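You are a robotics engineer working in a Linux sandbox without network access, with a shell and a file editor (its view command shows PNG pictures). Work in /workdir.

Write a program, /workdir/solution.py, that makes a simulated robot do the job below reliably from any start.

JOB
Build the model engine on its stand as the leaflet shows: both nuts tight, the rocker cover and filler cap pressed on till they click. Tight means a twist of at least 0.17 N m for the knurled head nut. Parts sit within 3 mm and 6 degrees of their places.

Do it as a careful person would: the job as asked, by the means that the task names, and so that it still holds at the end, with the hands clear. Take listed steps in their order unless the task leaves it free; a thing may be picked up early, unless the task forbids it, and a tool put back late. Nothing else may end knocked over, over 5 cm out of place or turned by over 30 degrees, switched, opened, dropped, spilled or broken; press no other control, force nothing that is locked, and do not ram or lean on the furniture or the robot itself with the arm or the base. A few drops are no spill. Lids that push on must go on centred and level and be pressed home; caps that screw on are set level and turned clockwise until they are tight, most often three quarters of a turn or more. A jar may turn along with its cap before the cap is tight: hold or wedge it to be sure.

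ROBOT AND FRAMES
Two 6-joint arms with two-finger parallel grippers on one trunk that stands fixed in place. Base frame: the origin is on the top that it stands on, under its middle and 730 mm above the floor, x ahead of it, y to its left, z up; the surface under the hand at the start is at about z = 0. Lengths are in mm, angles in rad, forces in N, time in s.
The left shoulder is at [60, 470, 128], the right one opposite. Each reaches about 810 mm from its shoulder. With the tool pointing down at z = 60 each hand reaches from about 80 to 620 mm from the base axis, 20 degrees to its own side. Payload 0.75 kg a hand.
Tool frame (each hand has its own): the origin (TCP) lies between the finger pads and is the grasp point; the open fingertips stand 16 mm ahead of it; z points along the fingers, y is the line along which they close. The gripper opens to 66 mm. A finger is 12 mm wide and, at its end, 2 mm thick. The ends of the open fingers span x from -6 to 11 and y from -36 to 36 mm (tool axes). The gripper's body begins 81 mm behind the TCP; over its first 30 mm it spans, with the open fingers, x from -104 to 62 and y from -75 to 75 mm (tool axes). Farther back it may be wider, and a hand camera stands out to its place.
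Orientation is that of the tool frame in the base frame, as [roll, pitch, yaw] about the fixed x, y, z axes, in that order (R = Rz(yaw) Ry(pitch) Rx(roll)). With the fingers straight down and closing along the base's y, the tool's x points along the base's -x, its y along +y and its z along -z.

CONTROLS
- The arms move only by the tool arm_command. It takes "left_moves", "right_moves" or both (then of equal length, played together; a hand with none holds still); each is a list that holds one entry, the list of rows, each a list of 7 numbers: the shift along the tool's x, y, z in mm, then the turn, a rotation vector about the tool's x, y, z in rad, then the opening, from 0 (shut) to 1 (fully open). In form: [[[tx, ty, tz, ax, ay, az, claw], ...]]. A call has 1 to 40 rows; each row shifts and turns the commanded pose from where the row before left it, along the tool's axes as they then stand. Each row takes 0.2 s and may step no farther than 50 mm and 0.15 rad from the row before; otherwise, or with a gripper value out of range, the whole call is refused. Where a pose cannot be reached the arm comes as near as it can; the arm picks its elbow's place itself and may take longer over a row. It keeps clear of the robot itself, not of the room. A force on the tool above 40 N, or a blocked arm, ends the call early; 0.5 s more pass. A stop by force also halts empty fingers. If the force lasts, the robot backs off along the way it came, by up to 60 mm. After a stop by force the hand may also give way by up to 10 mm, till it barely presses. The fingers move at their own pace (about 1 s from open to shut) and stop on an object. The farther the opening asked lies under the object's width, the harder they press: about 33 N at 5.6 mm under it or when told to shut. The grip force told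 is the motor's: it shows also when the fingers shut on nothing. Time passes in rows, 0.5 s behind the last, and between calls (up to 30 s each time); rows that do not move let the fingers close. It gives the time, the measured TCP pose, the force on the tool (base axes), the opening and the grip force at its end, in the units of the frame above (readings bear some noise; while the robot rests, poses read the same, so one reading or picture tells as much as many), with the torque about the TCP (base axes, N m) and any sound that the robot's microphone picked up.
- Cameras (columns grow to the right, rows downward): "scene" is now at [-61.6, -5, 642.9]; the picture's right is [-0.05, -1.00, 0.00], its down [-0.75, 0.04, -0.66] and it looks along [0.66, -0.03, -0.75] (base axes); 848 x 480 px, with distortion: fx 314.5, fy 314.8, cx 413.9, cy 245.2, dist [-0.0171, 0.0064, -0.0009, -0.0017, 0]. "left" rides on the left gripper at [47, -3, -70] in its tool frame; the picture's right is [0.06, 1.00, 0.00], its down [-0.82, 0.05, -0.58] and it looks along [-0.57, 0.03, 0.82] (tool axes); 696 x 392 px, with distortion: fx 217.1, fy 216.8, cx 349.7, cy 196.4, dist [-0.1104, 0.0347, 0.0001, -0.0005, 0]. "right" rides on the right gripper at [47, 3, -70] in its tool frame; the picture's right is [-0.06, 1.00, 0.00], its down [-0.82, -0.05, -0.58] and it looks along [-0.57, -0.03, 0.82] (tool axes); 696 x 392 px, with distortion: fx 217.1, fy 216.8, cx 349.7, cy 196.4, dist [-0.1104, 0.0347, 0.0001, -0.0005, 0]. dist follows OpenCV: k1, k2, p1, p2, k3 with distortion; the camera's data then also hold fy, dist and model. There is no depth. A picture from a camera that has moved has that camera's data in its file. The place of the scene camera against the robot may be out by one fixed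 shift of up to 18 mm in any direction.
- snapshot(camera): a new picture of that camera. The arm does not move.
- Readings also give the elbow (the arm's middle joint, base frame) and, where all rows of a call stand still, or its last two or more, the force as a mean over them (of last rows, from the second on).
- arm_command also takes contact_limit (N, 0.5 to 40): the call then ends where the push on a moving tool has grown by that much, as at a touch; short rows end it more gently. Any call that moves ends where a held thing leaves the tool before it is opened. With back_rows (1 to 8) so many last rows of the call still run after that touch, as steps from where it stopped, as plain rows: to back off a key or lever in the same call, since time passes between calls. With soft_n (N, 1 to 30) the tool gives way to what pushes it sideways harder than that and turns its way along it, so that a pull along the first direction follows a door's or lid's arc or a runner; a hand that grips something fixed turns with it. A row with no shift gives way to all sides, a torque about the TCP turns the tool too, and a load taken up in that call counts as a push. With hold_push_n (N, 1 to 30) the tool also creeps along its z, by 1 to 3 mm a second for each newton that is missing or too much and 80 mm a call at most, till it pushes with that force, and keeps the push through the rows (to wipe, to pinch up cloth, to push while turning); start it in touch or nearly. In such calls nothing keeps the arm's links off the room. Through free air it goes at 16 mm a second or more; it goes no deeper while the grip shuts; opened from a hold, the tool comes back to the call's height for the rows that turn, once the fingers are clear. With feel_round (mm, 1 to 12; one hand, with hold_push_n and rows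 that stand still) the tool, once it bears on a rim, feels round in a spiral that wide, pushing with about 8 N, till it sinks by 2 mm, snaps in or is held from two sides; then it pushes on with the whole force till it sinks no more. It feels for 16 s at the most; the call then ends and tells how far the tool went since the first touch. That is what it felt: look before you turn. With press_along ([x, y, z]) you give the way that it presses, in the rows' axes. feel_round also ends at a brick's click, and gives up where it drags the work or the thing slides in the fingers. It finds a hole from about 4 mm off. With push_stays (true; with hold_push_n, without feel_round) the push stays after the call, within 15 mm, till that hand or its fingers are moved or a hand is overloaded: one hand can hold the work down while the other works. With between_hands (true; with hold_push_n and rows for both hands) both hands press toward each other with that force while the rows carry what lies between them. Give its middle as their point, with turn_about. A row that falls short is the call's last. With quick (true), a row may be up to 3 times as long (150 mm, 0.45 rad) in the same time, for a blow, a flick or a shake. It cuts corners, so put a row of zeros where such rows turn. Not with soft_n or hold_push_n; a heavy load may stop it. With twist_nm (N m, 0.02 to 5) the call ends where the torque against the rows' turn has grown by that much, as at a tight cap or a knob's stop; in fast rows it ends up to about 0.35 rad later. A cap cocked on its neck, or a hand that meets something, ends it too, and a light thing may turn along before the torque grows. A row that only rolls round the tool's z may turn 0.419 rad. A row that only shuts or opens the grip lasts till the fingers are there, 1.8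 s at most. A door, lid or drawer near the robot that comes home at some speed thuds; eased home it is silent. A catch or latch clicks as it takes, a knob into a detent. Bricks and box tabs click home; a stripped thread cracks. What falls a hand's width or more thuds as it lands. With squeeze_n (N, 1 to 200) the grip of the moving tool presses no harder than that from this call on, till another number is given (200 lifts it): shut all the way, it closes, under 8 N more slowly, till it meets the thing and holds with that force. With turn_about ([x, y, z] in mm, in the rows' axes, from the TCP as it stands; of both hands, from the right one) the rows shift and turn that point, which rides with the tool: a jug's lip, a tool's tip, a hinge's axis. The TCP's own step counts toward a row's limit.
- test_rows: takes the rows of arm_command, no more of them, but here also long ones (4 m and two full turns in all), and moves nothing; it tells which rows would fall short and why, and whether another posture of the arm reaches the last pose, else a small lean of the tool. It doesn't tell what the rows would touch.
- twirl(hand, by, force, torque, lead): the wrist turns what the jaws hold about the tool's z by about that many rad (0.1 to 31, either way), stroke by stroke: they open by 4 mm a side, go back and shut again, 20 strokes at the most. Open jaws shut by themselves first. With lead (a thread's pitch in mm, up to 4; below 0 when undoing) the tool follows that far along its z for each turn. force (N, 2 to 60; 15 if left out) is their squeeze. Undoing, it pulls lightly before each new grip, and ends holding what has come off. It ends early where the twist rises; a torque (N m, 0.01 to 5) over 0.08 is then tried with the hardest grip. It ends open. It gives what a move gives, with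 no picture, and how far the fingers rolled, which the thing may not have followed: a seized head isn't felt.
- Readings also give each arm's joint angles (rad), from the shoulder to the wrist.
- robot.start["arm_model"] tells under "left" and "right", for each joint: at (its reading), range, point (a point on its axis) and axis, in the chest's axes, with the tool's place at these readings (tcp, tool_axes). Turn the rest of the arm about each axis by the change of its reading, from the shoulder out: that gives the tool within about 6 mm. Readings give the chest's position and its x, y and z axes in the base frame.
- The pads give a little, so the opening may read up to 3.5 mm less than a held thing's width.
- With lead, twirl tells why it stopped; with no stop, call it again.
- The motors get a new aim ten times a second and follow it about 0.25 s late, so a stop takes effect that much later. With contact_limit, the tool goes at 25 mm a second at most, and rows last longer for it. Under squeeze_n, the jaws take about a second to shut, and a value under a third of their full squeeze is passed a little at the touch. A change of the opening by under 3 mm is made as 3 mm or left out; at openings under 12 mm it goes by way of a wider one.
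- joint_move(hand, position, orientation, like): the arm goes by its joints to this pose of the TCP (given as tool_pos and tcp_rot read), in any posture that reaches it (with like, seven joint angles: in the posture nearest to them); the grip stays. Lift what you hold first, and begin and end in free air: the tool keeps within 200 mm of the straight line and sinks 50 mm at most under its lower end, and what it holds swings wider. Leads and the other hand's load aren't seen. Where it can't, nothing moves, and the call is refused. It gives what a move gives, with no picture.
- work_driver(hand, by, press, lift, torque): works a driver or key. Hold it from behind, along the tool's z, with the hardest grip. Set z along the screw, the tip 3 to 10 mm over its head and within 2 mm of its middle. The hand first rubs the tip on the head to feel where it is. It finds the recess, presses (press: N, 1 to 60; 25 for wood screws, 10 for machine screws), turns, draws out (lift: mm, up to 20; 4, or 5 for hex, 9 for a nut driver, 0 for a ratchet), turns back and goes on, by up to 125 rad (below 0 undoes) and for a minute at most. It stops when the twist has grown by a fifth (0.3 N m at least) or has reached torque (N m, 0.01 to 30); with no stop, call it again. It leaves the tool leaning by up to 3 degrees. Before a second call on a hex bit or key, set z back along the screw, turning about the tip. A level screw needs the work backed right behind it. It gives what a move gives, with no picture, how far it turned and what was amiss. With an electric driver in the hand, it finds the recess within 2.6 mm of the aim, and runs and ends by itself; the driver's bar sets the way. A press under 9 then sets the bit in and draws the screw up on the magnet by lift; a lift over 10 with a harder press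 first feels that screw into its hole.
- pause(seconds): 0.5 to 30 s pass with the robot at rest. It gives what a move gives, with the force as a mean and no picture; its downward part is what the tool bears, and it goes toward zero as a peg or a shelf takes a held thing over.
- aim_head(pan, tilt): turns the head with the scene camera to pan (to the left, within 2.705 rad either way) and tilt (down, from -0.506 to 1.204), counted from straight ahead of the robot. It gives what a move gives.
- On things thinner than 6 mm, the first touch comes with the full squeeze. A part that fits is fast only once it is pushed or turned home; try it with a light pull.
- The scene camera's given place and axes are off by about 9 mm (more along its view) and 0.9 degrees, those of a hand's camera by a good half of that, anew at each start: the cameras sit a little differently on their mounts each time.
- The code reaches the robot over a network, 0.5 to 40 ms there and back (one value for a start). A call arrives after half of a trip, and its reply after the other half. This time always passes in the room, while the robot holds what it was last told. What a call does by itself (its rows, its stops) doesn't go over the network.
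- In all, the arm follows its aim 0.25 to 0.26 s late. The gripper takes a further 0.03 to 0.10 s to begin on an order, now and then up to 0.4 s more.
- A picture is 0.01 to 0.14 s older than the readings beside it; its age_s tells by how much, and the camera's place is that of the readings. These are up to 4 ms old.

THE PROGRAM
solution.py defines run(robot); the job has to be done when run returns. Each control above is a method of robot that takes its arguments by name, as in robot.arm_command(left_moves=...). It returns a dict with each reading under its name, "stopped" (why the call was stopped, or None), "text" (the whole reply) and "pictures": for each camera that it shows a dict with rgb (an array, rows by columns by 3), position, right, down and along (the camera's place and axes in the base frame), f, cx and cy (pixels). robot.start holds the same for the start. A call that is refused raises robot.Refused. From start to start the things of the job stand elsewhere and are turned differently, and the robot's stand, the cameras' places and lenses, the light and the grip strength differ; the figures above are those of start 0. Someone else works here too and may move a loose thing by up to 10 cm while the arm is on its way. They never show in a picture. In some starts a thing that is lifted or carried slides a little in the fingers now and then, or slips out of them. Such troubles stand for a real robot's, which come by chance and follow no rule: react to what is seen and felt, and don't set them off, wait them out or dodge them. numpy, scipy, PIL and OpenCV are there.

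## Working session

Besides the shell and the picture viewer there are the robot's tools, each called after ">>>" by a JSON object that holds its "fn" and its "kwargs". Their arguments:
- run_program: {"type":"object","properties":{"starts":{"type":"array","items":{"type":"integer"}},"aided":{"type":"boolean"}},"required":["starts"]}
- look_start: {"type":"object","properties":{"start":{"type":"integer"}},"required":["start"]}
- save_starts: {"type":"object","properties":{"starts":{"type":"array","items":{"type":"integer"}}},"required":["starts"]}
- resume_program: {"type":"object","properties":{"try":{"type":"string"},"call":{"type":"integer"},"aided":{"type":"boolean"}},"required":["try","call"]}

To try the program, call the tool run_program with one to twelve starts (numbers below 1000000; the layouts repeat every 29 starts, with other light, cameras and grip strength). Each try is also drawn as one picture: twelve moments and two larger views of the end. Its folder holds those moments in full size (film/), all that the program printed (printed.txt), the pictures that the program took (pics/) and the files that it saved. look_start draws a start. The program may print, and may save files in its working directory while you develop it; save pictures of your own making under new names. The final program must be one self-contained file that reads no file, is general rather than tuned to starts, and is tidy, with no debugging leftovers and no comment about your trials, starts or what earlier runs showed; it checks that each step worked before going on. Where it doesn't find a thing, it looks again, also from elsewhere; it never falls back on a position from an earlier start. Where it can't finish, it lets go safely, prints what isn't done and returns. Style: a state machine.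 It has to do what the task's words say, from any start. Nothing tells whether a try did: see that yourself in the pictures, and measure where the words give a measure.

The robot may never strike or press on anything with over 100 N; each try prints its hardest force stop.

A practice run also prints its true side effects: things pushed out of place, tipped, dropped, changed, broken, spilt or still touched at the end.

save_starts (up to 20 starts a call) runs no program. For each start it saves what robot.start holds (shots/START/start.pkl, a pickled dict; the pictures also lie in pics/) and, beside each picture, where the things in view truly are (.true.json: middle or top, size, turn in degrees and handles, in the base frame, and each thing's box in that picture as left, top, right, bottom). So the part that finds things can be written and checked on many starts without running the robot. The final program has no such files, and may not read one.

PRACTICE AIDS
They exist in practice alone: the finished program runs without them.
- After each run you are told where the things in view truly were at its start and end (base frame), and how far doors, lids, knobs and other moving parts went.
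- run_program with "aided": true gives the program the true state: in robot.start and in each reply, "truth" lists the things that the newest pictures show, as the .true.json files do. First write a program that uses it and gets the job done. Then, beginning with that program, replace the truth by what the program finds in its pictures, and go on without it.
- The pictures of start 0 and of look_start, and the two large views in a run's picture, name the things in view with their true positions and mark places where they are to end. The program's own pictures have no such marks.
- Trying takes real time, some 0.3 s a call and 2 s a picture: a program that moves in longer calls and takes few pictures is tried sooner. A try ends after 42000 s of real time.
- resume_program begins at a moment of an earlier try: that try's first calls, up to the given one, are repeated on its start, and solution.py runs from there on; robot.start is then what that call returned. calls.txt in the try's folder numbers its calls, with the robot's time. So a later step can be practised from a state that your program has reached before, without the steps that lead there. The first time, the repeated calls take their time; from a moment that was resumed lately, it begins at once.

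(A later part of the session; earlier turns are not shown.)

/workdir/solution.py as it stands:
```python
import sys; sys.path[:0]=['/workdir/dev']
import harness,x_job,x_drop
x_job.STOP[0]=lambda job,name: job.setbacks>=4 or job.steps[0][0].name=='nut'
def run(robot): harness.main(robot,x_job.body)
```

```bash
cd /workdir && OMP_NUM_THREADS=1 python3 dev/t_plan.py 26 | tail -5; python3 dev/build.py final && wc -l solution.py && head -40 solution.py
```

```text
26
lines 2855 unused [] long []
2855 solution.py
"""Builds the model engine on its stand, in the order of the leaflet.

The parts are found, and then followed, by fitting their known shapes to the edges in the pictures. One Kalman filter
holds their poses together with the errors of the arms and the cameras, so that each picture also calibrates the robot.
The job itself is the state machine at the end of the file.
"""

import re
from dataclasses import dataclass, replace
from functools import cache, cached_property
from itertools import product

import cv2
import numpy as np
from scipy.spatial.transform import Rotation

# ----------------------------------------------------------------------------
# Poses: 4 x 4 matrices, in mm
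# ----------------------------------------------------------------------------

DEG = np.pi / 180
X, Y, Z = np.eye(3)
NIL = np.zeros(3)
DOWN = np.diag([-1.0, 1.0, -1.0])


def rot(vector):
    return cv2.Rodrigues(np.array(vector, float))[0]


def rotvec(matrix):
    return Rotation.from_matrix(matrix).as_rotvec()


def pose(place=NIL, axes=np.eye(3)):
    m = np.eye(4)
    m[:3, :3], m[:3, 3] = axes, place
    return m
```

>>> {"fn": "run_program", "kwargs": {"starts": [412,413,414,415,416,417,418,419,420,421,422,423]}}

```text
start 412: the program ran to its end; ended at 1193 s after 1102 calls; force stops 0; side effects: none; picture: runs/054_start412/film.png
truly, at the start (base frame, mm): engine display stand middle [334.0, -77.0, 70.0], turned -161.0 degrees; model engine block middle [477.0, 165.0, 30.0], turned -90.0 degrees; model piston middle [299.0, 362.0, 10.0], turned -180.0 degrees; model piston middle [552.0, 320.0, 10.0], turned -92.0 degrees; model piston middle [226.0, 147.0, 21.0], turned 65.0 degrees; model piston middle [321.0, 77.0, 21.0], turned -141.0 degrees; model head gasket middle [392.0, 165.0, 19.0], turned -90.0 degrees; model cylinder head middle [461.0, -252.0, 28.0], turned -90.0 degrees; model air cleaner middle [353.0, -308.0, 18.0], turned 86.0 degrees; model exhaust stack middle [222.0, -313.0, 39.0], turned 44.0 degrees; model radiator core middle [452.0, 283.0, 54.0], turned -90.0 degrees; model oil filter middle [228.0, 214.0, 26.0], turned 6.0 degrees; knurled head nut middle [270.0, -232.0, 16.0], turned 149.0 degrees; knurled head nut middle [418.0, -409.0, 16.0], turned -89.0 degrees; model rocker cover middle [308.0, -404.0, 21.0], turned -69.0 degrees; model filler cap middle [252.0, -396.0, 16.0], turned 131.0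 degrees
truly, at the end (base frame, mm): engine display stand middle [315.0, -54.0, 70.0], turned 179.0 degrees; model engine block middle [308.0, -54.0, 74.0], turned -1.0 degrees; model piston middle [295.0, -54.0, 75.0], turned -77.0 degrees; model piston middle [270.0, -54.0, 82.0], turned 91.0 degrees; model piston middle [345.0, -55.0, 82.0], turned 111.0 degrees; model piston middle [320.0, -55.0, 75.0], turned -140.0 degrees; model head gasket middle [307.0, -54.0, 96.0], turned 179.0 degrees; model cylinder head middle [307.0, -58.0, 116.0], turned 179.0 degrees; model air cleaner middle [306.0, -98.0, 134.0], turned 161.0 degrees; model exhaust stack middle [280.0, -16.0, 143.0], turned 73.0 degrees; model radiator core middle [404.0, -56.0, 70.0], turned -1.0 degrees; model oil filter middle [360.0, -13.0, 42.0], turned -13.0 degrees; knurled head nut middle [363.0, -55.0, 124.0], turned 146.0 degrees; knurled head nut middle [251.0, -53.0, 124.0], turned 1.0 degrees; model rocker cover middle [307.0, -54.0, 129.0], turned -1.0 degrees; model filler cap middle [307.0, -54.0, 141.0], turned -170.0 degrees
The engine is built.

start 413: the program ran to its end; ended at 1006 s after 879 calls; force stops 0; side effects: none; picture: runs/054_start413/film.png
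truly, at the start (base frame, mm): engine display stand middle [376.0, -32.0, 70.0], turned -179.0 degrees; model engine block middle [471.0, 182.0, 30.0], turned 83.0 degrees; model piston middle [269.0, 78.0, 21.0], turned -140.0 degrees; model piston middle [229.0, 267.0, 21.0], turned 64.0 degrees; model piston middle [272.0, 287.0, 21.0], turned 75.0 degrees; model piston middle [510.0, 310.0, 21.0], turned 89.0 degrees; model head gasket middle [392.0, 165.0, 19.0], turned -90.0 degrees; model cylinder head middle [461.0, -252.0, 28.0], turned -90.0 degrees; model air cleaner middle [333.0, -349.0, 18.0], turned 170.0 degrees; model exhaust stack middle [269.0, -127.0, 39.0], turned 104.0 degrees; model radiator core middle [452.0, 283.0, 54.0], turned -90.0 degrees; model oil filter middle [176.0, 103.0, 10.0], turned -90.0 degrees; knurled head nut middle [299.0, -288.0, 16.0], turned -50.0 degrees; knurled head nut middle [304.0, -403.0, 16.0], turned -83.0 degrees; model rocker cover middle [360.0, -227.0, 21.0], turned -90.0 degrees; model filler cap middle [231.0, -71.0, 16.0], turned 108.0 degrees
truly, at the end (base frame, mm): engine display stand middle [360.0, -50.0, 70.0], turned 162.0 degrees; model engine block middle [354.0, -48.0, 74.0], turned -18.0 degrees; model piston middle [342.0, -44.0, 75.0], turned 173.0 degrees; model piston middle [318.0, -36.0, 83.0], turned 90.0 degrees; model piston middle [366.0, -51.0, 75.0], turned 42.0 degrees; model piston middle [389.0, -59.0, 82.0], turned 71.0 degrees; model head gasket middle [353.0, -48.0, 96.0], turned -19.0 degrees; model cylinder head middle [352.0, -52.0, 116.0], turned 162.0 degrees; model air cleaner middle [340.0, -90.0, 134.0], turned -122.0 degrees; model exhaust stack middle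 [339.0, -4.0, 143.0], turned 115.0 degrees; model radiator core middle [445.0, -78.0, 70.0], turned -18.0 degrees; model oil filter middle [416.0, -24.0, 42.0], turned -64.0 degrees; knurled head nut middle [406.0, -65.0, 124.0], turned -46.0 degrees; knurled head nut middle [300.0, -30.0, 124.0], turned -32.0 degrees; model rocker cover middle [353.0, -49.0, 129.0], turned 162.0 degrees; model filler cap middle [353.0, -49.0, 141.0], turned 150.0 degrees
The engine is built.

start 414: the program ran to its end; ended at 1177 s after 1079 calls; force stops 0; side effects: none; picture: runs/054_start414/film.png
truly, at the start (base frame, mm): engine display stand middle [362.0, -39.0, 70.0], turned -90.0 degrees; model engine block middle [467.0, 125.0, 30.0], turned 85.0 degrees; model piston middle [403.0, 349.0, 12.0], turned 107.0 degrees; model piston middle [203.0, 161.0, 21.0], turned 36.0 degrees; model piston middle [465.0, 324.0, 21.0], turned 96.0 degrees; model piston middle [219.0, 260.0, 21.0], turned -129.0 degrees; model head gasket middle [392.0, 165.0, 19.0], turned -90.0 degrees; model cylinder head middle [461.0, -252.0, 28.0], turned -90.0 degrees; model air cleaner middle [236.0, -68.0, 18.0], turned 119.0 degrees; model exhaust stack middle [248.0, -338.0, 39.0], turned -129.0 degrees; model radiator core middle [452.0, 283.0, 54.0], turned -90.0 degrees; model oil filter middle [549.0, 289.0, 10.0], turned 103.0 degrees; knurled head nut middle [407.0, -351.0, 16.0], turned 11.0 degrees; knurled head nut middle [347.0, -220.0, 16.0], turned -17.0 degrees; model rocker cover middle [286.0, -394.0, 21.0], turned 2.0 degrees; model filler cap middle [455.0, -360.0, 16.0], turned 136.0 degrees
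truly, at the end (base frame, mm): engine display stand middle [362.0, -42.0, 70.0], turned -91.0 degrees; model engine block middle [361.0, -50.0, 74.0], turned 89.0 degrees; model head gasket middle [361.0, -50.0, 96.0], turned -91.0 degrees; model cylinder head middle [366.0, -49.0, 116.0], turned -91.0 degrees; model air cleaner middle [406.0, -49.0, 134.0], turned 88.0 degrees; model exhaust stack middle [324.0, -76.0, 143.0], turned -117.0 degrees; model radiator core middle [363.0, 47.0, 70.0], turned -91.0 degrees; model oil filter middle [320.0, 3.0, 42.0], turned -65.0 degrees; knurled head nut middle [361.0, -106.0, 124.0], turned -34.0 degrees; knurled head nut middle [362.0, 6.0, 124.0], turned -16.0 degrees; model rocker cover middle [362.0, -49.0, 129.0], turned 90.0 degrees; model filler cap middle [362.0, -49.0, 141.0], turned -179.0 degrees; engine project board middle [362.0, -47.0, 12.0], turned -90.0 degrees; yellow resin bottle middle [677.0, -477.0, 63.0], turned -98.0 degrees; silicone tub middle [647.0, 443.0, 50.0], turned -76.0 degrees; teal resin bottle middle [647.0, -572.0, 63.0], turned -118.0 degrees
The engine is built.

start 415: the program ran to its end; ended at 1186 s after 1089 calls; force stops 0; side effects: none; picture: runs/054_start415/film.png
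truly, at the start (base frame, mm): engine display stand middle [362.0, -39.0, 70.0], turned -90.0 degrees; model engine block middle [477.0, 165.0, 30.0], turned -90.0 degrees; model piston middle [279.0, 264.0, 21.0], turned -113.0 degrees; model piston middle [406.0, 360.0, 10.0], turned -177.0 degrees; model piston middle [177.0, 125.0, 10.0], turned 82.0 degrees; model piston middle [277.0, 40.0, 21.0], turned 155.0 degrees; model head gasket middle [392.0, 165.0, 19.0], turned -90.0 degrees; model cylinder head middle [461.0, -252.0, 28.0], turned -90.0 degrees; model air cleaner middle [365.0, -426.0, 18.0], turned 12.0 degrees; model exhaust stack middle [415.0, -423.0, 39.0], turned 21.0 degrees; model radiator core middle [452.0, 283.0, 54.0], turned -90.0 degrees; model oil filter middle [291.0, 211.0, 26.0], turned 175.0 degrees; knurled head nut middle [225.0, 21.0, 16.0], turned -80.0 degrees; knurled head nut middle [487.0, -416.0, 16.0], turned 138.0 degrees; model rocker cover middle [258.0, -331.0, 21.0], turned 41.0 degrees; model filler cap middle [275.0, -63.0, 16.0], turned -123.0 degrees
truly, at the end (base frame, mm): engine display stand middle [361.0, -40.0, 70.0], turned -91.0 degrees; model engine block middle [362.0, -48.0, 74.0], turned 89.0 degrees; model head gasket middle [361.0, -48.0, 96.0], turned -91.0 degrees; model cylinder head middle [364.0, -48.0, 116.0], turned -91.0 degrees; model air cleaner middle [405.0, -48.0, 134.0], turned 12.0 degrees; model exhaust stack middle [322.0, -75.0, 143.0], turned 63.0 degrees; model radiator core middle [362.0, 49.0, 70.0], turned -91.0 degrees; model oil filter middle [320.0, 4.0, 42.0], turned 49.0 degrees; knurled head nut middle [362.0, 8.0, 124.0], turned -80.0 degrees; knurled head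 nut middle [360.0, -104.0, 124.0], turned 147.0 degrees; model rocker cover middle [361.0, -48.0, 129.0], turned 90.0 degrees; model filler cap middle [361.0, -48.0, 141.0], turned -167.0 degrees; silicone tub middle [647.0, 443.0, 50.0], turned -76.0 degrees; yellow resin bottle middle [677.0, -477.0, 63.0], turned -98.0 degrees; teal resin bottle middle [647.0, -572.0, 63.0], turned -118.0 degrees; engine project board middle [362.0, -47.0, 12.0], turned -90.0 degrees
The engine is built.

start 416: the program ran to its end; ended at 1227 s after 1133 calls; force stops 0; side effects: none; picture: runs/054_start416/film.png
truly, at the start (base frame, mm): engine display stand middle [405.0, -30.0, 70.0], turned 95.0 degrees; model engine block middle [477.0, 165.0, 30.0], turned -90.0 degrees; model piston middle [466.0, 349.0, 10.0], turned 1.0 degrees; model piston middle [541.0, 286.0, 12.0], turned -168.0 degrees; model piston middle [218.0, -52.0, 21.0], turned 65.0 degrees; model piston middle [242.0, 173.0, 21.0], turned 54.0 degrees; model head gasket middle [392.0, 165.0, 19.0], turned -90.0 degrees; model cylinder head middle [461.0, -252.0, 28.0], turned -90.0 degrees; model air cleaner middle [259.0, -400.0, 18.0], turned -180.0 degrees; model exhaust stack middle [335.0, -375.0, 39.0], turned 38.0 degrees; model radiator core middle [452.0, 283.0, 54.0], turned -90.0 degrees; model oil filter middle [315.0, 267.0, 26.0], turned -76.0 degrees; knurled head nut middle [277.0, -113.0, 16.0], turned -80.0 degrees; knurled head nut middle [246.0, -344.0, 16.0], turned -23.0 degrees; model rocker cover middle [490.0, -378.0, 21.0], turned 124.0 degrees; model filler cap middle [310.0, -271.0, 16.0], turned -131.0 degrees
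truly, at the end (base frame, mm): engine display stand middle [393.0, -25.0, 70.0], turned 90.0 degrees; model engine block middle [393.0, -18.0, 74.0], turned -90.0 degrees; model head gasket middle [393.0, -17.0, 96.0], turned -90.0 degrees; model cylinder head middle [389.0, -18.0, 116.0], turned 90.0 degrees; model air cleaner middle [349.0, -18.0, 134.0], turned 3.0 degrees; model exhaust stack middle [431.0, 10.0, 143.0], turned 72.0 degrees; model radiator core middle [393.0, -115.0, 70.0], turned -90.0 degrees; knurled head nut middle [394.0, 39.0, 124.0], turned -92.0 degrees; knurled head nut middle [393.0, -73.0, 124.0], turned -48.0 degrees; model rocker cover middle [393.0, -18.0, 129.0], turned -90.0 degrees; model filler cap middle [393.0, -18.0, 141.0], turned -102.0 degrees; yellow resin bottle middle [677.0, -477.0, 63.0], turned -98.0 degrees; teal resin bottle middle [647.0, -572.0, 63.0], turned -118.0 degrees; engine project board middle [362.0, -47.0, 12.0], turned -90.0 degrees; silicone tub middle [647.0, 443.0, 50.0], turned -76.0 degrees
The engine is built.

start 417: the program ran to its end; ended at 1123 s after 1018 calls; force stops 0; side effects: none; picture: runs/054_start417/film.png
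truly, at the start (base frame, mm): engine display stand middle [390.0, -51.0, 70.0], turned -69.0 degrees; model engine block middle [477.0, 165.0, 30.0], turned -90.0 degrees; model piston middle [406.0, 353.0, 10.0], turned -9.0 degrees; model piston middle [323.0, 106.0, 21.0], turned -124.0 degrees; model piston middle [352.0, 277.0, 21.0], turned -47.0 degrees; model piston middle [217.0, 47.0, 21.0], turned 153.0 degrees; model head gasket middle [392.0, 165.0, 19.0], turned -90.0 degrees; model cylinder head middle [461.0, -252.0, 28.0], turned -90.0 degrees; model air cleaner middle [295.0, -397.0, 18.0], turned 28.0 degrees; model exhaust stack middle [315.0, -210.0, 39.0], turned -90.0 degrees; model radiator core middle [452.0, 283.0, 54.0], turned -90.0 degrees; model oil filter middle [217.0, 199.0, 26.0], turned 131.0 degrees; knurled head nut middle [204.0, -37.0, 16.0], turned -104.0 degrees; knurled head nut middle [269.0, -119.0, 16.0], turned -102.0 degrees; model rocker cover middle [410.0, -436.0, 19.0], turned -33.0 degrees; model filler cap middle [345.0, -298.0, 16.0], turned -35.0 degrees
truly, at the end (base frame, mm): engine display stand middle [369.0, -67.0, 70.0], turned -69.0 degrees; model engine block middle [372.0, -74.0, 74.0], turned -70.0 degrees; model piston middle [359.0, -39.0, 82.0], turned -124.0 degrees; model piston middle [376.0, -85.0, 75.0], turned -118.0 degrees; model piston middle [367.0, -62.0, 75.0], turned -78.0 degrees; model piston middle [385.0, -109.0, 82.0], turned -172.0 degrees; model head gasket middle [372.0, -74.0, 96.0], turned -70.0 degrees; model cylinder head middle [375.0, -72.0, 116.0], turned -70.0 degrees; model air cleaner middle [414.0, -58.0, 134.0], turned 61.0 degrees; model exhaust stack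 middle [347.0, -113.0, 143.0], turned -70.0 degrees; model radiator core middle [338.0, 17.0, 70.0], turned -69.0 degrees; model oil filter middle [315.0, -40.0, 42.0], turned 59.0 degrees; knurled head nut middle [353.0, -22.0, 124.0], turned -124.0 degrees; knurled head nut middle [392.0, -126.0, 124.0], turned 141.0 degrees; model rocker cover middle [372.0, -74.0, 129.0], turned 110.0 degrees; model filler cap middle [372.0, -74.0, 141.0], turned -1.0 degrees
Setback: stopped in row 8 (right hand): the held thing left the tool; the commanded pose is now the measured one
The engine is built.

start 418: the program ran to its end; ended at 1134 s after 1112 calls; force stops 0; side effects: none; picture: runs/054_start418/film.png
truly, at the start (base frame, mm): engine display stand middle [362.0, -39.0, 70.0], turned -90.0 degrees; model engine block middle [477.0, 165.0, 30.0], turned -90.0 degrees; model piston middle [305.0, 117.0, 21.0], turned 11.0 degrees; model piston middle [177.0, 23.0, 10.0], turned 90.0 degrees; model piston middle [274.0, 351.0, 12.0], turned -11.0 degrees; model piston middle [263.0, 225.0, 21.0], turned -23.0 degrees; model head gasket middle [392.0, 165.0, 19.0], turned -90.0 degrees; model cylinder head middle [461.0, -252.0, 28.0], turned -90.0 degrees; model air cleaner middle [361.0, -432.0, 16.0], turned 13.0 degrees; model exhaust stack middle [305.0, -350.0, 39.0], turned 24.0 degrees; model radiator core middle [452.0, 283.0, 54.0], turned -90.0 degrees; model oil filter middle [254.0, -30.0, 26.0], turned 171.0 degrees; knurled head nut middle [274.0, 44.0, 16.0], turned 0.0 degrees; knurled head nut middle [209.0, -73.0, 16.0], turned -118.0 degrees; model rocker cover middle [445.0, -383.0, 21.0], turned -150.0 degrees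; model filler cap middle [286.0, -408.0, 16.0], turned 92.0 degrees
truly, at the end (base frame, mm): engine display stand middle [363.0, -41.0, 70.0], turned -90.0 degrees; model engine block middle [363.0, -48.0, 74.0], turned 89.0 degrees; model head gasket middle [363.0, -48.0, 96.0], turned -91.0 degrees; model cylinder head middle [367.0, -48.0, 116.0], turned -91.0 degrees; model air cleaner middle [407.0, -49.0, 134.0], turned 119.0 degrees; model exhaust stack middle [325.0, -75.0, 143.0], turned 51.0 degrees; model radiator core middle [364.0, 48.0, 70.0], turned -90.0 degrees; model oil filter middle [322.0, 4.0, 42.0], turned 124.0 degrees; knurled head nut middle [363.0, -105.0, 124.0], turned 53.0 degrees; knurled head nut middle [364.0, 7.0, 124.0], turned -114.0 degrees; model rocker cover middle [363.0, -48.0, 129.0], turned -91.0 degrees; model filler cap middle [363.0, -48.0, 141.0], turned 107.0 degrees; silicone tub middle [647.0, 443.0, 50.0], turned -76.0 degrees; yellow resin bottle middle [677.0, -477.0, 63.0], turned -98.0 degrees; teal resin bottle middle [647.0, -572.0, 63.0], turned -118.0 degrees; engine project board middle [362.0, -47.0, 12.0], turned -90.0 degrees
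The engine is built.

start 419: the program ran to its end; ended at 994 s after 1296 calls; force stops 0; side effects: none; picture: runs/054_start419/film.png
truly, at the start (base frame, mm): engine display stand middle [207.0, -33.0, 68.0], turned -168.0 degrees; model engine block middle [472.0, 165.0, 30.0], turned -91.0 degrees; model piston middle [222.0, 209.0, 21.0], turned 7.0 degrees; model piston middle [378.0, 0.0, 21.0], turned 76.0 degrees; model piston middle [238.0, 84.0, 21.0], turned 61.0 degrees; model piston middle [216.0, 271.0, 21.0], turned 18.0 degrees; model head gasket middle [387.0, 167.0, 19.0], turned -91.0 degrees; model cylinder head middle [446.0, -251.0, 28.0], turned -91.0 degrees; model air cleaner middle [499.0, -370.0, 18.0], turned -10.0 degrees; model exhaust stack middle [297.0, -344.0, 39.0], turned -35.0 degrees; model radiator core middle [450.0, 284.0, 54.0], turned -91.0 degrees; model oil filter middle [370.0, 70.0, 26.0], turned 15.0 degrees; knurled head nut middle [426.0, -406.0, 16.0], turned 161.0 degrees; knurled head nut middle [257.0, -389.0, 16.0], turned -164.0 degrees; model rocker cover middle [346.0, -224.0, 21.0], turned -91.0 degrees; model filler cap middle [291.0, -171.0, 16.0], turned 129.0 degrees
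truly, at the end (base frame, mm): engine display stand middle [207.0, -31.0, 68.0], turned -168.0 degrees; model engine block middle [200.0, -32.0, 72.0], turned 12.0 degrees; model piston middle [212.0, -29.0, 75.0], turned 81.0 degrees; model piston middle [163.0, -40.0, 80.0], turned -92.0 degrees; model piston middle [187.0, -35.0, 74.0], turned 92.0 degrees; model piston middle [236.0, -24.0, 82.0], turned 76.0 degrees; model head gasket middle [199.0, -32.0, 94.0], turned 12.0 degrees; model cylinder head middle [199.0, -35.0, 114.0], turned -168.0 degrees; model air cleaner middle [207.0, -75.0, 132.0], turned 1.0 degrees; model exhaust stack middle [163.0, 0.0, 140.0], turned 26.0 degrees; model radiator core middle [294.0, -12.0, 70.0], turned 12.0 degrees; model oil filter middle [242.0, 19.0, 41.0], turned 12.0 degrees; knurled head nut middle [143.0, -44.0, 121.0], turned -139.0 degrees; knurled head nut middle [252.0, -20.0, 123.0], turned -125.0 degrees; model rocker cover middle [198.0, -32.0, 127.0], turned -168.0 degrees; model filler cap middle [198.0, -32.0, 139.0], turned 173.0 degrees
The engine is built.

start 420: the program ran to its end; ended at 3850 s after 1770 calls; force stops 0; side effects: none; picture: runs/054_start420/film.png
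truly, at the start (base frame, mm): engine display stand middle [404.0, -19.0, 70.0], turned -99.0 degrees; model engine block middle [473.0, 176.0, 30.0], turned -90.0 degrees; model piston middle [242.0, 26.0, 21.0], turned -99.0 degrees; model piston middle [219.0, 123.0, 21.0], turned 135.0 degrees; model piston middle [289.0, 338.0, 21.0], turned -89.0 degrees; model piston middle [262.0, -78.0, 21.0], turned 100.0 degrees; model head gasket middle [388.0, 177.0, 19.0], turned -90.0 degrees; model cylinder head middle [456.0, -240.0, 28.0], turned -90.0 degrees; model air cleaner middle [354.0, -332.0, 18.0], turned -139.0 degrees; model exhaust stack middle [230.0, -310.0, 39.0], turned -37.0 degrees; model radiator core middle [449.0, 295.0, 54.0], turned -90.0 degrees; model oil filter middle [249.0, 286.0, 26.0], turned 120.0 degrees; knurled head nut middle [487.0, -352.0, 16.0], turned 40.0 degrees; knurled head nut middle [506.0, -446.0, 7.0], turned 39.0 degrees; model rocker cover middle [267.0, -396.0, 21.0], turned -138.0 degrees; model filler cap middle [232.0, -13.0, 16.0], turned -62.0 degrees
truly, at the end (base frame, mm): engine display stand middle [380.0, -17.0, 70.0], turned -100.0 degrees; model engine block middle [378.0, -25.0, 74.0], turned 80.0 degrees; model piston middle [381.0, -13.0, 75.0], turned -112.0 degrees; model piston middle [385.0, 12.0, 82.0], turned 123.0 degrees; model piston middle [372.0, -62.0, 82.0], turned 41.0 degrees; model piston middle [376.0, -37.0, 76.0], turned 103.0 degrees; model head gasket middle [378.0, -25.0, 96.0], turned -100.0 degrees; model cylinder head middle [484.0, -56.0, 21.0], turned -71.0 degrees; model air cleaner middle [354.0, -332.0, 18.0], turned -139.0 degrees; model exhaust stack middle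 [230.0, -310.0, 39.0], turned -37.0 degrees; model radiator core middle [395.0, 70.0, 70.0], turned -100.0 degrees; model oil filter middle [346.0, 33.0, 42.0], turned 175.0 degrees; knurled head nut middle [487.0, -352.0, 16.0], turned 40.0 degrees; knurled head nut middle [506.0, -446.0, 7.0], turned 39.0 degrees; model rocker cover middle [267.0, -396.0, 21.0], turned -138.0 degrees; model filler cap middle [232.0, -13.0, 16.0], turned -62.0 degrees
Setback: stopped in row 6 (left hand): the held thing left the tool; the commanded pose is now the measured one
Setback: stopped in row 6 (left hand): the held thing left the tool; the commanded pose is now the measured one
Setback: stopped in row 4 (right hand): the held thing left the tool; the commanded pose is now the measured one
Setback: no head was found
Setback: no head was found
Setback: no head was found
Setback: no head was found
Setback: no head was found
Given up (no head was found). Not done: head, nut, nut, rocker cover, filler cap, exhaust stack, air cleaner

start 421: the program ran to its end; ended at 1054 s after 947 calls; force stops 0; side effects: none; picture: runs/054_start421/film.png
truly, at the start (base frame, mm): engine display stand middle [356.0, -42.0, 70.0], turned -90.0 degrees; model engine block middle [471.0, 162.0, 30.0], turned -90.0 degrees; model piston middle [232.0, 288.0, 21.0], turned 110.0 degrees; model piston middle [236.0, 205.0, 21.0], turned -80.0 degrees; model piston middle [287.0, 287.0, 21.0], turned 154.0 degrees; model piston middle [222.0, 67.0, 21.0], turned -40.0 degrees; model head gasket middle [386.0, 162.0, 19.0], turned -90.0 degrees; model cylinder head middle [455.0, -255.0, 28.0], turned -90.0 degrees; model air cleaner middle [462.0, -383.0, 18.0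], turned -73.0 degrees; model exhaust stack middle [370.0, -303.0, 39.0], turned 48.0 degrees; model radiator core middle [446.0, 280.0, 54.0], turned -90.0 degrees; model oil filter middle [538.0, 352.0, 17.0], turned 69.0 degrees; knurled head nut middle [224.0, -41.0, 16.0], turned -8.0 degrees; knurled head nut middle [261.0, -83.0, 16.0], turned -116.0 degrees; model rocker cover middle [245.0, -323.0, 21.0], turned 84.0 degrees; model filler cap middle [327.0, -308.0, 16.0], turned -7.0 degrees
truly, at the end (base frame, mm): engine display stand middle [358.0, -45.0, 70.0], turned -91.0 degrees; model engine block middle [358.0, -53.0, 74.0], turned 89.0 degrees; model head gasket middle [358.0, -53.0, 96.0], turned -91.0 degrees; model cylinder head middle [362.0, -53.0, 116.0], turned -91.0 degrees; model air cleaner middle [402.0, -54.0, 134.0], turned -60.0 degrees; model exhaust stack middle [320.0, -80.0, 143.0], turned 75.0 degrees; model radiator core middle [360.0, 44.0, 70.0], turned -91.0 degrees; model oil filter middle [317.0, 0.0, 42.0], turned 22.0 degrees; knurled head nut middle [359.0, 3.0, 124.0], turned -33.0 degrees; knurled head nut middle [357.0, -109.0, 124.0], turned -96.0 degrees; model rocker cover middle [358.0, -53.0, 129.0], turned 89.0 degrees; model filler cap middle [358.0, -53.0, 141.0], turned 23.0 degrees; engine project board middle [356.0, -50.0, 12.0], turned -90.0 degrees; silicone tub middle [647.0, 443.0, 50.0], turned -76.0 degrees; yellow resin bottle middle [677.0, -477.0, 63.0], turned -98.0 degrees; teal resin bottle middle [647.0, -572.0, 63.0], turned -118.0 degrees
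The engine is built.

start 422: the program ran to its end; ended at 1133 s after 1036 calls; force stops 0; side effects: none; picture: runs/054_start422/film.png
truly, at the start (base frame, mm): engine display stand middle [404.0, -28.0, 70.0], turned -84.0 degrees; model engine block middle [477.0, 165.0, 30.0], turned -90.0 degrees; model piston middle [175.0, 49.0, 10.0], turned -93.0 degrees; model piston middle [473.0, 317.0, 21.0], turned 147.0 degrees; model piston middle [371.0, 325.0, 21.0], turned -106.0 degrees; model piston middle [249.0, 328.0, 21.0], turned -39.0 degrees; model head gasket middle [392.0, 165.0, 19.0], turned -90.0 degrees; model cylinder head middle [461.0, -252.0, 28.0], turned -90.0 degrees; model air cleaner middle [428.0, -446.0, 14.0], turned -90.0 degrees; model exhaust stack middle [287.0, -419.0, 39.0], turned -27.0 degrees; model radiator core middle [452.0, 283.0, 54.0], turned -90.0 degrees; model oil filter middle [529.0, 345.0, 17.0], turned -101.0 degrees; knurled head nut middle [332.0, -176.0, 16.0], turned 115.0 degrees; knurled head nut middle [371.0, -220.0, 16.0], turned -38.0 degrees; model rocker cover middle [219.0, -320.0, 21.0], turned 118.0 degrees; model filler cap middle [248.0, -6.0, 16.0], turned -5.0 degrees
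truly, at the end (base frame, mm): engine display stand middle [366.0, -26.0, 70.0], turned -87.0 degrees; model engine block middle [367.0, -35.0, 74.0], turned -87.0 degrees; model head gasket middle [366.0, -35.0, 96.0], turned -87.0 degrees; model cylinder head middle [370.0, -34.0, 116.0], turned -87.0 degrees; model air cleaner middle [410.0, -32.0, 134.0], turned 19.0 degrees; model exhaust stack middle [329.0, -64.0, 143.0], turned 22.0 degrees; model radiator core middle [361.0, 62.0, 70.0], turned -87.0 degrees; model oil filter middle [322.0, 15.0, 42.0], turned -158.0 degrees; knurled head nut middle [364.0, 22.0, 124.0], turned 121.0 degrees; knurled head nut middle [369.0, -90.0, 124.0], turned -88.0 degrees; model rocker cover middle [366.0, -34.0, 129.0], turned 93.0 degrees; model filler cap middle [366.0, -34.0, 141.0], turned -92.0 degrees; engine project board middle [362.0, -47.0, 12.0], turned -90.0 degrees; yellow resin bottle middle [677.0, -477.0, 63.0], turned -98.0 degrees; silicone tub middle [647.0, 443.0, 50.0], turned -76.0 degrees; teal resin bottle middle [647.0, -572.0, 63.0], turned -118.0 degrees
The engine is built.

start 423: the program ran to its end; ended at 1056 s after 1007 calls; force stops 0; side effects: none; picture: runs/054_start423/film.png
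truly, at the start (base frame, mm): engine display stand middle [346.0, -30.0, 70.0], turned -92.0 degrees; model engine block middle [468.0, 170.0, 30.0], turned -92.0 degrees; model piston middle [342.0, 306.0, 21.0], turned 32.0 degrees; model piston middle [370.0, 370.0, 10.0], turned -5.0 degrees; model piston middle [289.0, 335.0, 21.0], turned -77.0 degrees; model piston middle [260.0, 127.0, 21.0], turned -171.0 degrees; model head gasket middle [383.0, 173.0, 19.0], turned -92.0 degrees; model cylinder head middle [438.0, -247.0, 28.0], turned -92.0 degrees; model air cleaner middle [310.0, -360.0, 18.0], turned 86.0 degrees; model exhaust stack middle [349.0, -417.0, 39.0], turned 67.0 degrees; model radiator core middle [447.0, 288.0, 54.0], turned -92.0 degrees; model oil filter middle [243.0, 73.0, 26.0], turned -164.0 degrees; knurled head nut middle [199.0, -303.0, 16.0], turned 3.0 degrees; knurled head nut middle [429.0, -375.0, 16.0], turned 12.0 degrees; model rocker cover middle [227.0, -34.0, 21.0], turned -15.0 degrees; model filler cap middle [311.0, -267.0, 16.0], turned 48.0 degrees
truly, at the end (base frame, mm): engine display stand middle [350.0, -30.0, 70.0], turned -90.0 degrees; model engine block middle [350.0, -39.0, 74.0], turned 89.0 degrees; model head gasket middle [350.0, -39.0, 96.0], turned -91.0 degrees; model cylinder head middle [354.0, -38.0, 116.0], turned -90.0 degrees; model air cleaner middle [395.0, -38.0, 134.0], turned 85.0 degrees; model exhaust stack middle [313.0, -66.0, 143.0], turned 95.0 degrees; model radiator core middle [351.0, 58.0, 70.0], turned -90.0 degrees; model oil filter middle [309.0, 14.0, 42.0], turned -159.0 degrees; knurled head nut middle [351.0, 18.0, 124.0], turned -38.0 degrees; knurled head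 nut middle [350.0, -94.0, 124.0], turned 63.0 degrees; model rocker cover middle [351.0, -38.0, 129.0], turned -90.0 degrees; model filler cap middle [351.0, -38.0, 141.0], turned 63.0 degrees; yellow resin bottle middle [677.0, -477.0, 63.0], turned -98.0 degrees; engine project board middle [346.0, -38.0, 12.0], turned -92.0 degrees; teal resin bottle middle [647.0, -572.0, 63.0], turned -118.0 degrees; silicone tub middle [647.0, 443.0, 50.0], turned -76.0 degrees
Setback: the exhaust stack is out of reach
The engine is built.
```

```bash
cd /workdir && cp -r src src_054 && cp solution.py sol_054.py; for d in runs/054_*; do echo $d; tail -12 $d/printed.txt | cut -c1-250; done
```

```text
runs/054_start412
The engine is built.
runs/054_start413
The engine is built.
runs/054_start414
The engine is built.
runs/054_start415
The engine is built.
runs/054_start416
The engine is built.
runs/054_start417
Setback: stopped in row 8 (right hand): the held thing left the tool; the commanded pose is now the measured one
The engine is built.
runs/054_start418
The engine is built.
runs/054_start419
The engine is built.
runs/054_start420
Setback: stopped in row 6 (left hand): the held thing left the tool; the commanded pose is now the measured one
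Setback: stopped in row 6 (left hand): the held thing left the tool; the commanded pose is now the measured one
Setback: stopped in row 4 (right hand): the held thing left the tool; the commanded pose is now the measured one
Setback: no head was found
Setback: no head was found
Setback: no head was found
Setback: no head was found
Setback: no head was found
Given up (no head was found). Not done: head, nut, nut, rocker cover, filler cap, exhaust stack, air cleaner
runs/054_start421
The engine is built.
runs/054_start422
The engine is built.
runs/054_start423
Setback: the exhaust stack is out of reach
The engine is built.
```

View /workdir/runs/054_start420/film.png

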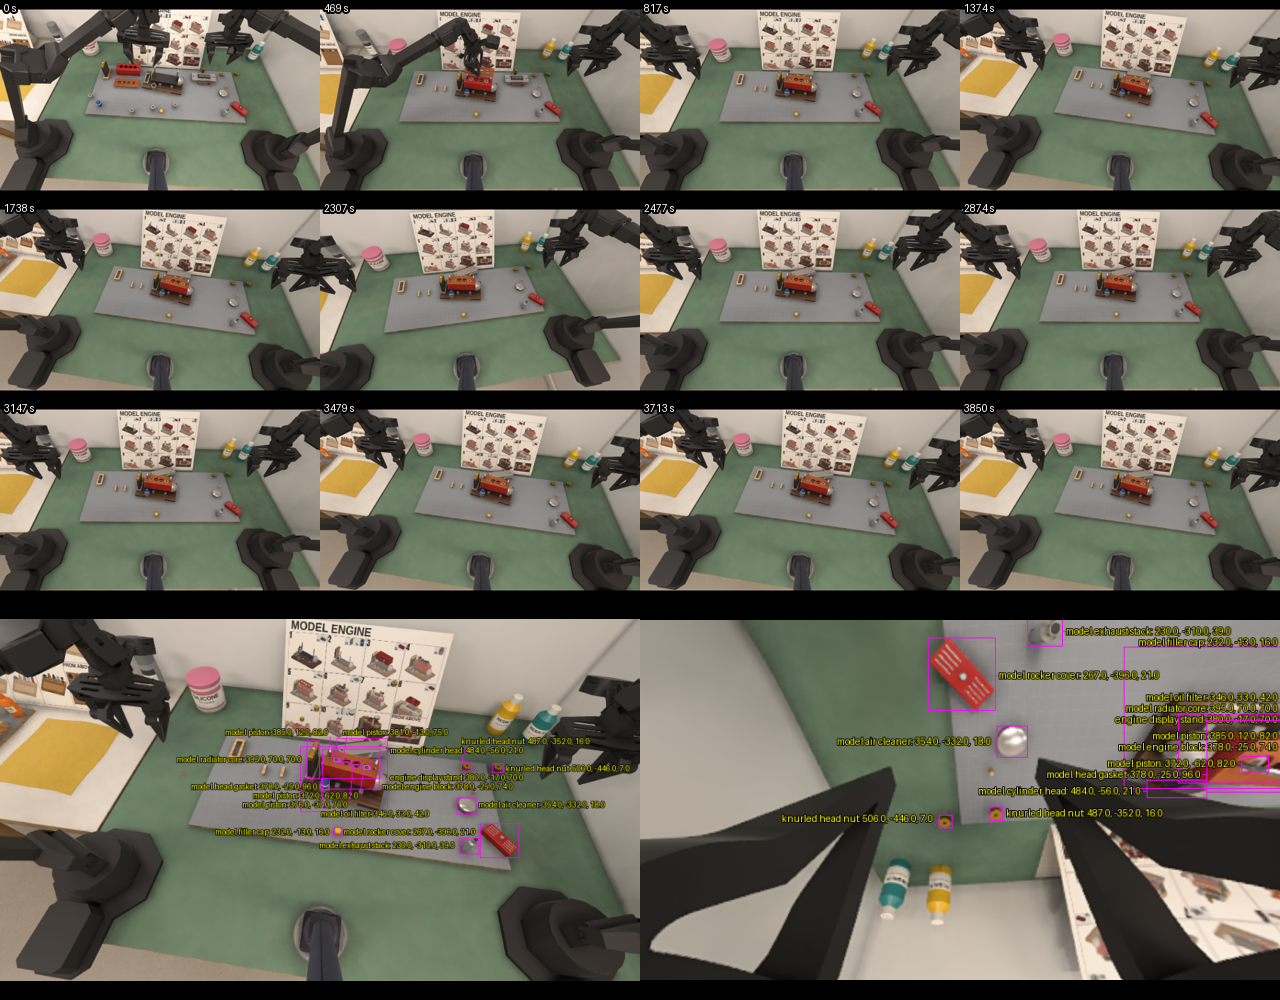

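```bash
cd /workdir && ls runs/054_start420 | head; ls runs/054_start420/film; grep -n "left the tool" runs/054_start420/calls.txt | cut -c1-250; cat src/m_job.py
```

```text
calls.txt
film
film.png
pics
printed.txt
solution.py
00_0s.png
01_469s.png
02_817s.png
03_1374s.png
04_1738s.png
05_2307s.png
06_2477s.png
07_2874s.png
08_3147s.png
09_3479s.png
10_3713s.png
11_3850s.png
from l_handling import *
# ----------------------------------------------------------------------------
# The job, as a state machine: each state does one thing and names the next
# ----------------------------------------------------------------------------


class Job:
    MOST_SETBACKS, MOST_MOVES, MOST_PLACES, MOST_STROKES = 5, 10, 45, 16

    def __init__(self, robot):
        self.robot, self.world = robot, World(robot)
        self.scout = Scout(self.world)
        self.steps = [(kind, seat) for kind in KINDS for seat in kind.seats]
        self.handling, self.trouble = None, ''
        self.setbacks = self.moves = self.drags = self.strokes = 0

    def run(self, state):
        while state:
            try:
                state = state()
            except (Setback, Stopped, self.robot.Refused) as trouble:
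                print('Setback:', trouble)
                self.trouble, self.setbacks = str(trouble), self.setbacks + 1
                if state == self.finish:
                    break
                state = self.recover if self.setbacks <= self.MOST_SETBACKS else self.finish
        if self.steps:
            print(f'Given up ({self.trouble}). Not done:', ', '.join(kind.name for kind, _ in self.steps))
        else:
            print('The engine is built.')

    def give_up(self, trouble):
        self.trouble = trouble
        return self.finish

    def survey(self):
        for arm in self.world.arms:
            arm.take_aim(arm.linkage.angles(PARKED[arm.side]))
        for pan in (0.0, 0.25, -0.25):
            self.scout.survey(pan)
            if self.world.stand.found and self.world.named('radiator').found:
                break
        return self.calibrate if self.world.stand.found else self.give_up('the stand was not found')

    def calibrate(self):
        for arm in self.world.arms:
            if not arm.calibrated:
                park(self.world, arm)
                if self.scout.calibrate(arm) < 4:
                    raise Setback(f'the {arm.side} camera did not see the parts')
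                arm.calibrated = True
        return self.search

    def search(self):
        if self.scout.missing(large=True):
            park(self.world)
            self.scout.survey(0.15 * (self.setbacks % 3 - 1))
        if not self.world.stand.found:
            raise Setback('the stand was not found')
        self.scout.search(self.MOST_PLACES)
        if not self.loose_parts():
            raise Setback(f'no {self.steps[0][0].name} was found')
        return self.choose

    def loose_parts(self):
        return [part for part in self.world.present() if part.kind is self.steps[0][0] and not part.mounted]

    def choose(self):
        if not self.steps:
            return self.finish
        world, (kind, seat), self.handling = self.world, self.steps[0], None
        if not self.loose_parts() or not world.stand.found:
            return self.search
        self.moves += 1
        if self.moves > self.MOST_MOVES:
            return self.give_up(f'the {kind.name} could not be brought to its place')
        move = StandPlanner(world).next_move(0.8 + 0.1 * self.drags) if kind is KINDS[0] else Move()
        if not move.arm:
            place = world.named(kind.host).world @ pose(seat)
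            for part in sorted(self.loose_parts(), key=lambda part: (round(tilt_of(part.world)), part.middle[0])):
                move = Planner(world, part, place).next_move()
                if move.arm:
                    break
            else:
                for part in self.loose_parts():
                    part.found = False
                raise Setback(f'the {kind.name} is out of reach')
        self.handling, self.strokes = Handling(world, move, seat), 0
        return self.pick

    def pick(self):
        handling = self.handling
        if not handling.reach():
            return self.choose if handling.part.found else self.search
        handling.take()
        if handling.kind is STAND:
            return self.drag
        return self.insert if handling.move.mounts else self.set_down

    def drag(self):
        self.drags += 1
        self.handling.drag()
        return self.choose

    def set_down(self):
        self.handling.set_down()
        return self.choose if self.handling.part.found else self.search

    def insert(self):
        self.handling.carry()
        self.handling.insert()
        return self.fasten()

    def fasten(self):
        return {'piston': self.push, 'nut': self.screw}.get(self.handling.kind.name, self.check)

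    def push(self):
        if not self.handling.push_piston():
            raise Setback('the piston stuck in its bore')
        return self.check

    def screw(self):
        self.strokes += 1
        if self.strokes == 1:
            self.handling.face_nut()
        if self.strokes > self.MOST_STROKES:
            return self.give_up('the nut did not get tight')
        return self.tighten if self.handling.stroke(slowly=self.strokes > 5) or self.strokes > 9 else self.screw

    def tighten(self):
        return self.check if self.handling.tighten() else self.screw

    def check(self):
        """Sees that the part sits in its place; one that went home but does not show is sought on the table."""
        handling, part = self.handling, self.handling.part
        part.found = seen = handling.look_at_seat()
        if not seen:
            self.scout.search(5)
            if not part.mounted:
                raise Setback(f'the {part.name} fell off its seat')
        part.found = True
        if (seen and not handling.in_place()) or (part.kind.clicks and not handling.clicked):
            part.hand_to(GROUND)
            part.mounted = False
            raise Setback(f'the {part.name} is not home')
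        if not seen:
            print(f'The {part.name} was felt to go home and is not on the table, but does not show on its seat.')
        self.steps.pop(0)
        self.handling, self.setbacks, self.moves = None, 0, 0
        return self.choose

    def recover(self):
        """Frees the hands after a setback, and takes the job up again where it stands."""
        if not all(arm.calibrated for arm in self.world.arms):
            return self.calibrate if self.world.stand.found else self.survey
        handling = self.handling
        if handling is None:
            return self.search
        arm, part = handling.arm, handling.part
        arm.read(self.robot.pause(seconds=1.0))
        if part.held and part.kind is not STAND and arm.width > part.kind.width - 7:
            handling.get_clear()
            if part.kind.ways == ROUND or (self.setbacks % 2 == 0 and not part.kind.has_holder):
                handling.turn_back()
            return self.insert if handling.move.mounts else self.set_down
        arm.jaws(max(arm.opening, part.kind.width + 8))
        if part.held:
            handling.write_off()
        if part.mounted:
            return self.fasten()
        handling.rise(30)
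        return self.choose if part.found else self.search

    def finish(self):
        """Puts down what is still in a hand, and takes the hands clear."""
        handling = self.handling
        if handling and handling.part.held and handling.kind is STAND:
            handling.release(GROUND, WIDEST)
        elif handling and handling.part.held:
            handling.turn_back()
            handling.set_down()
        if self.world.board.found:
            park(self.world)


def run(robot):
    job = Job(robot)
    job.run(job.survey)
```

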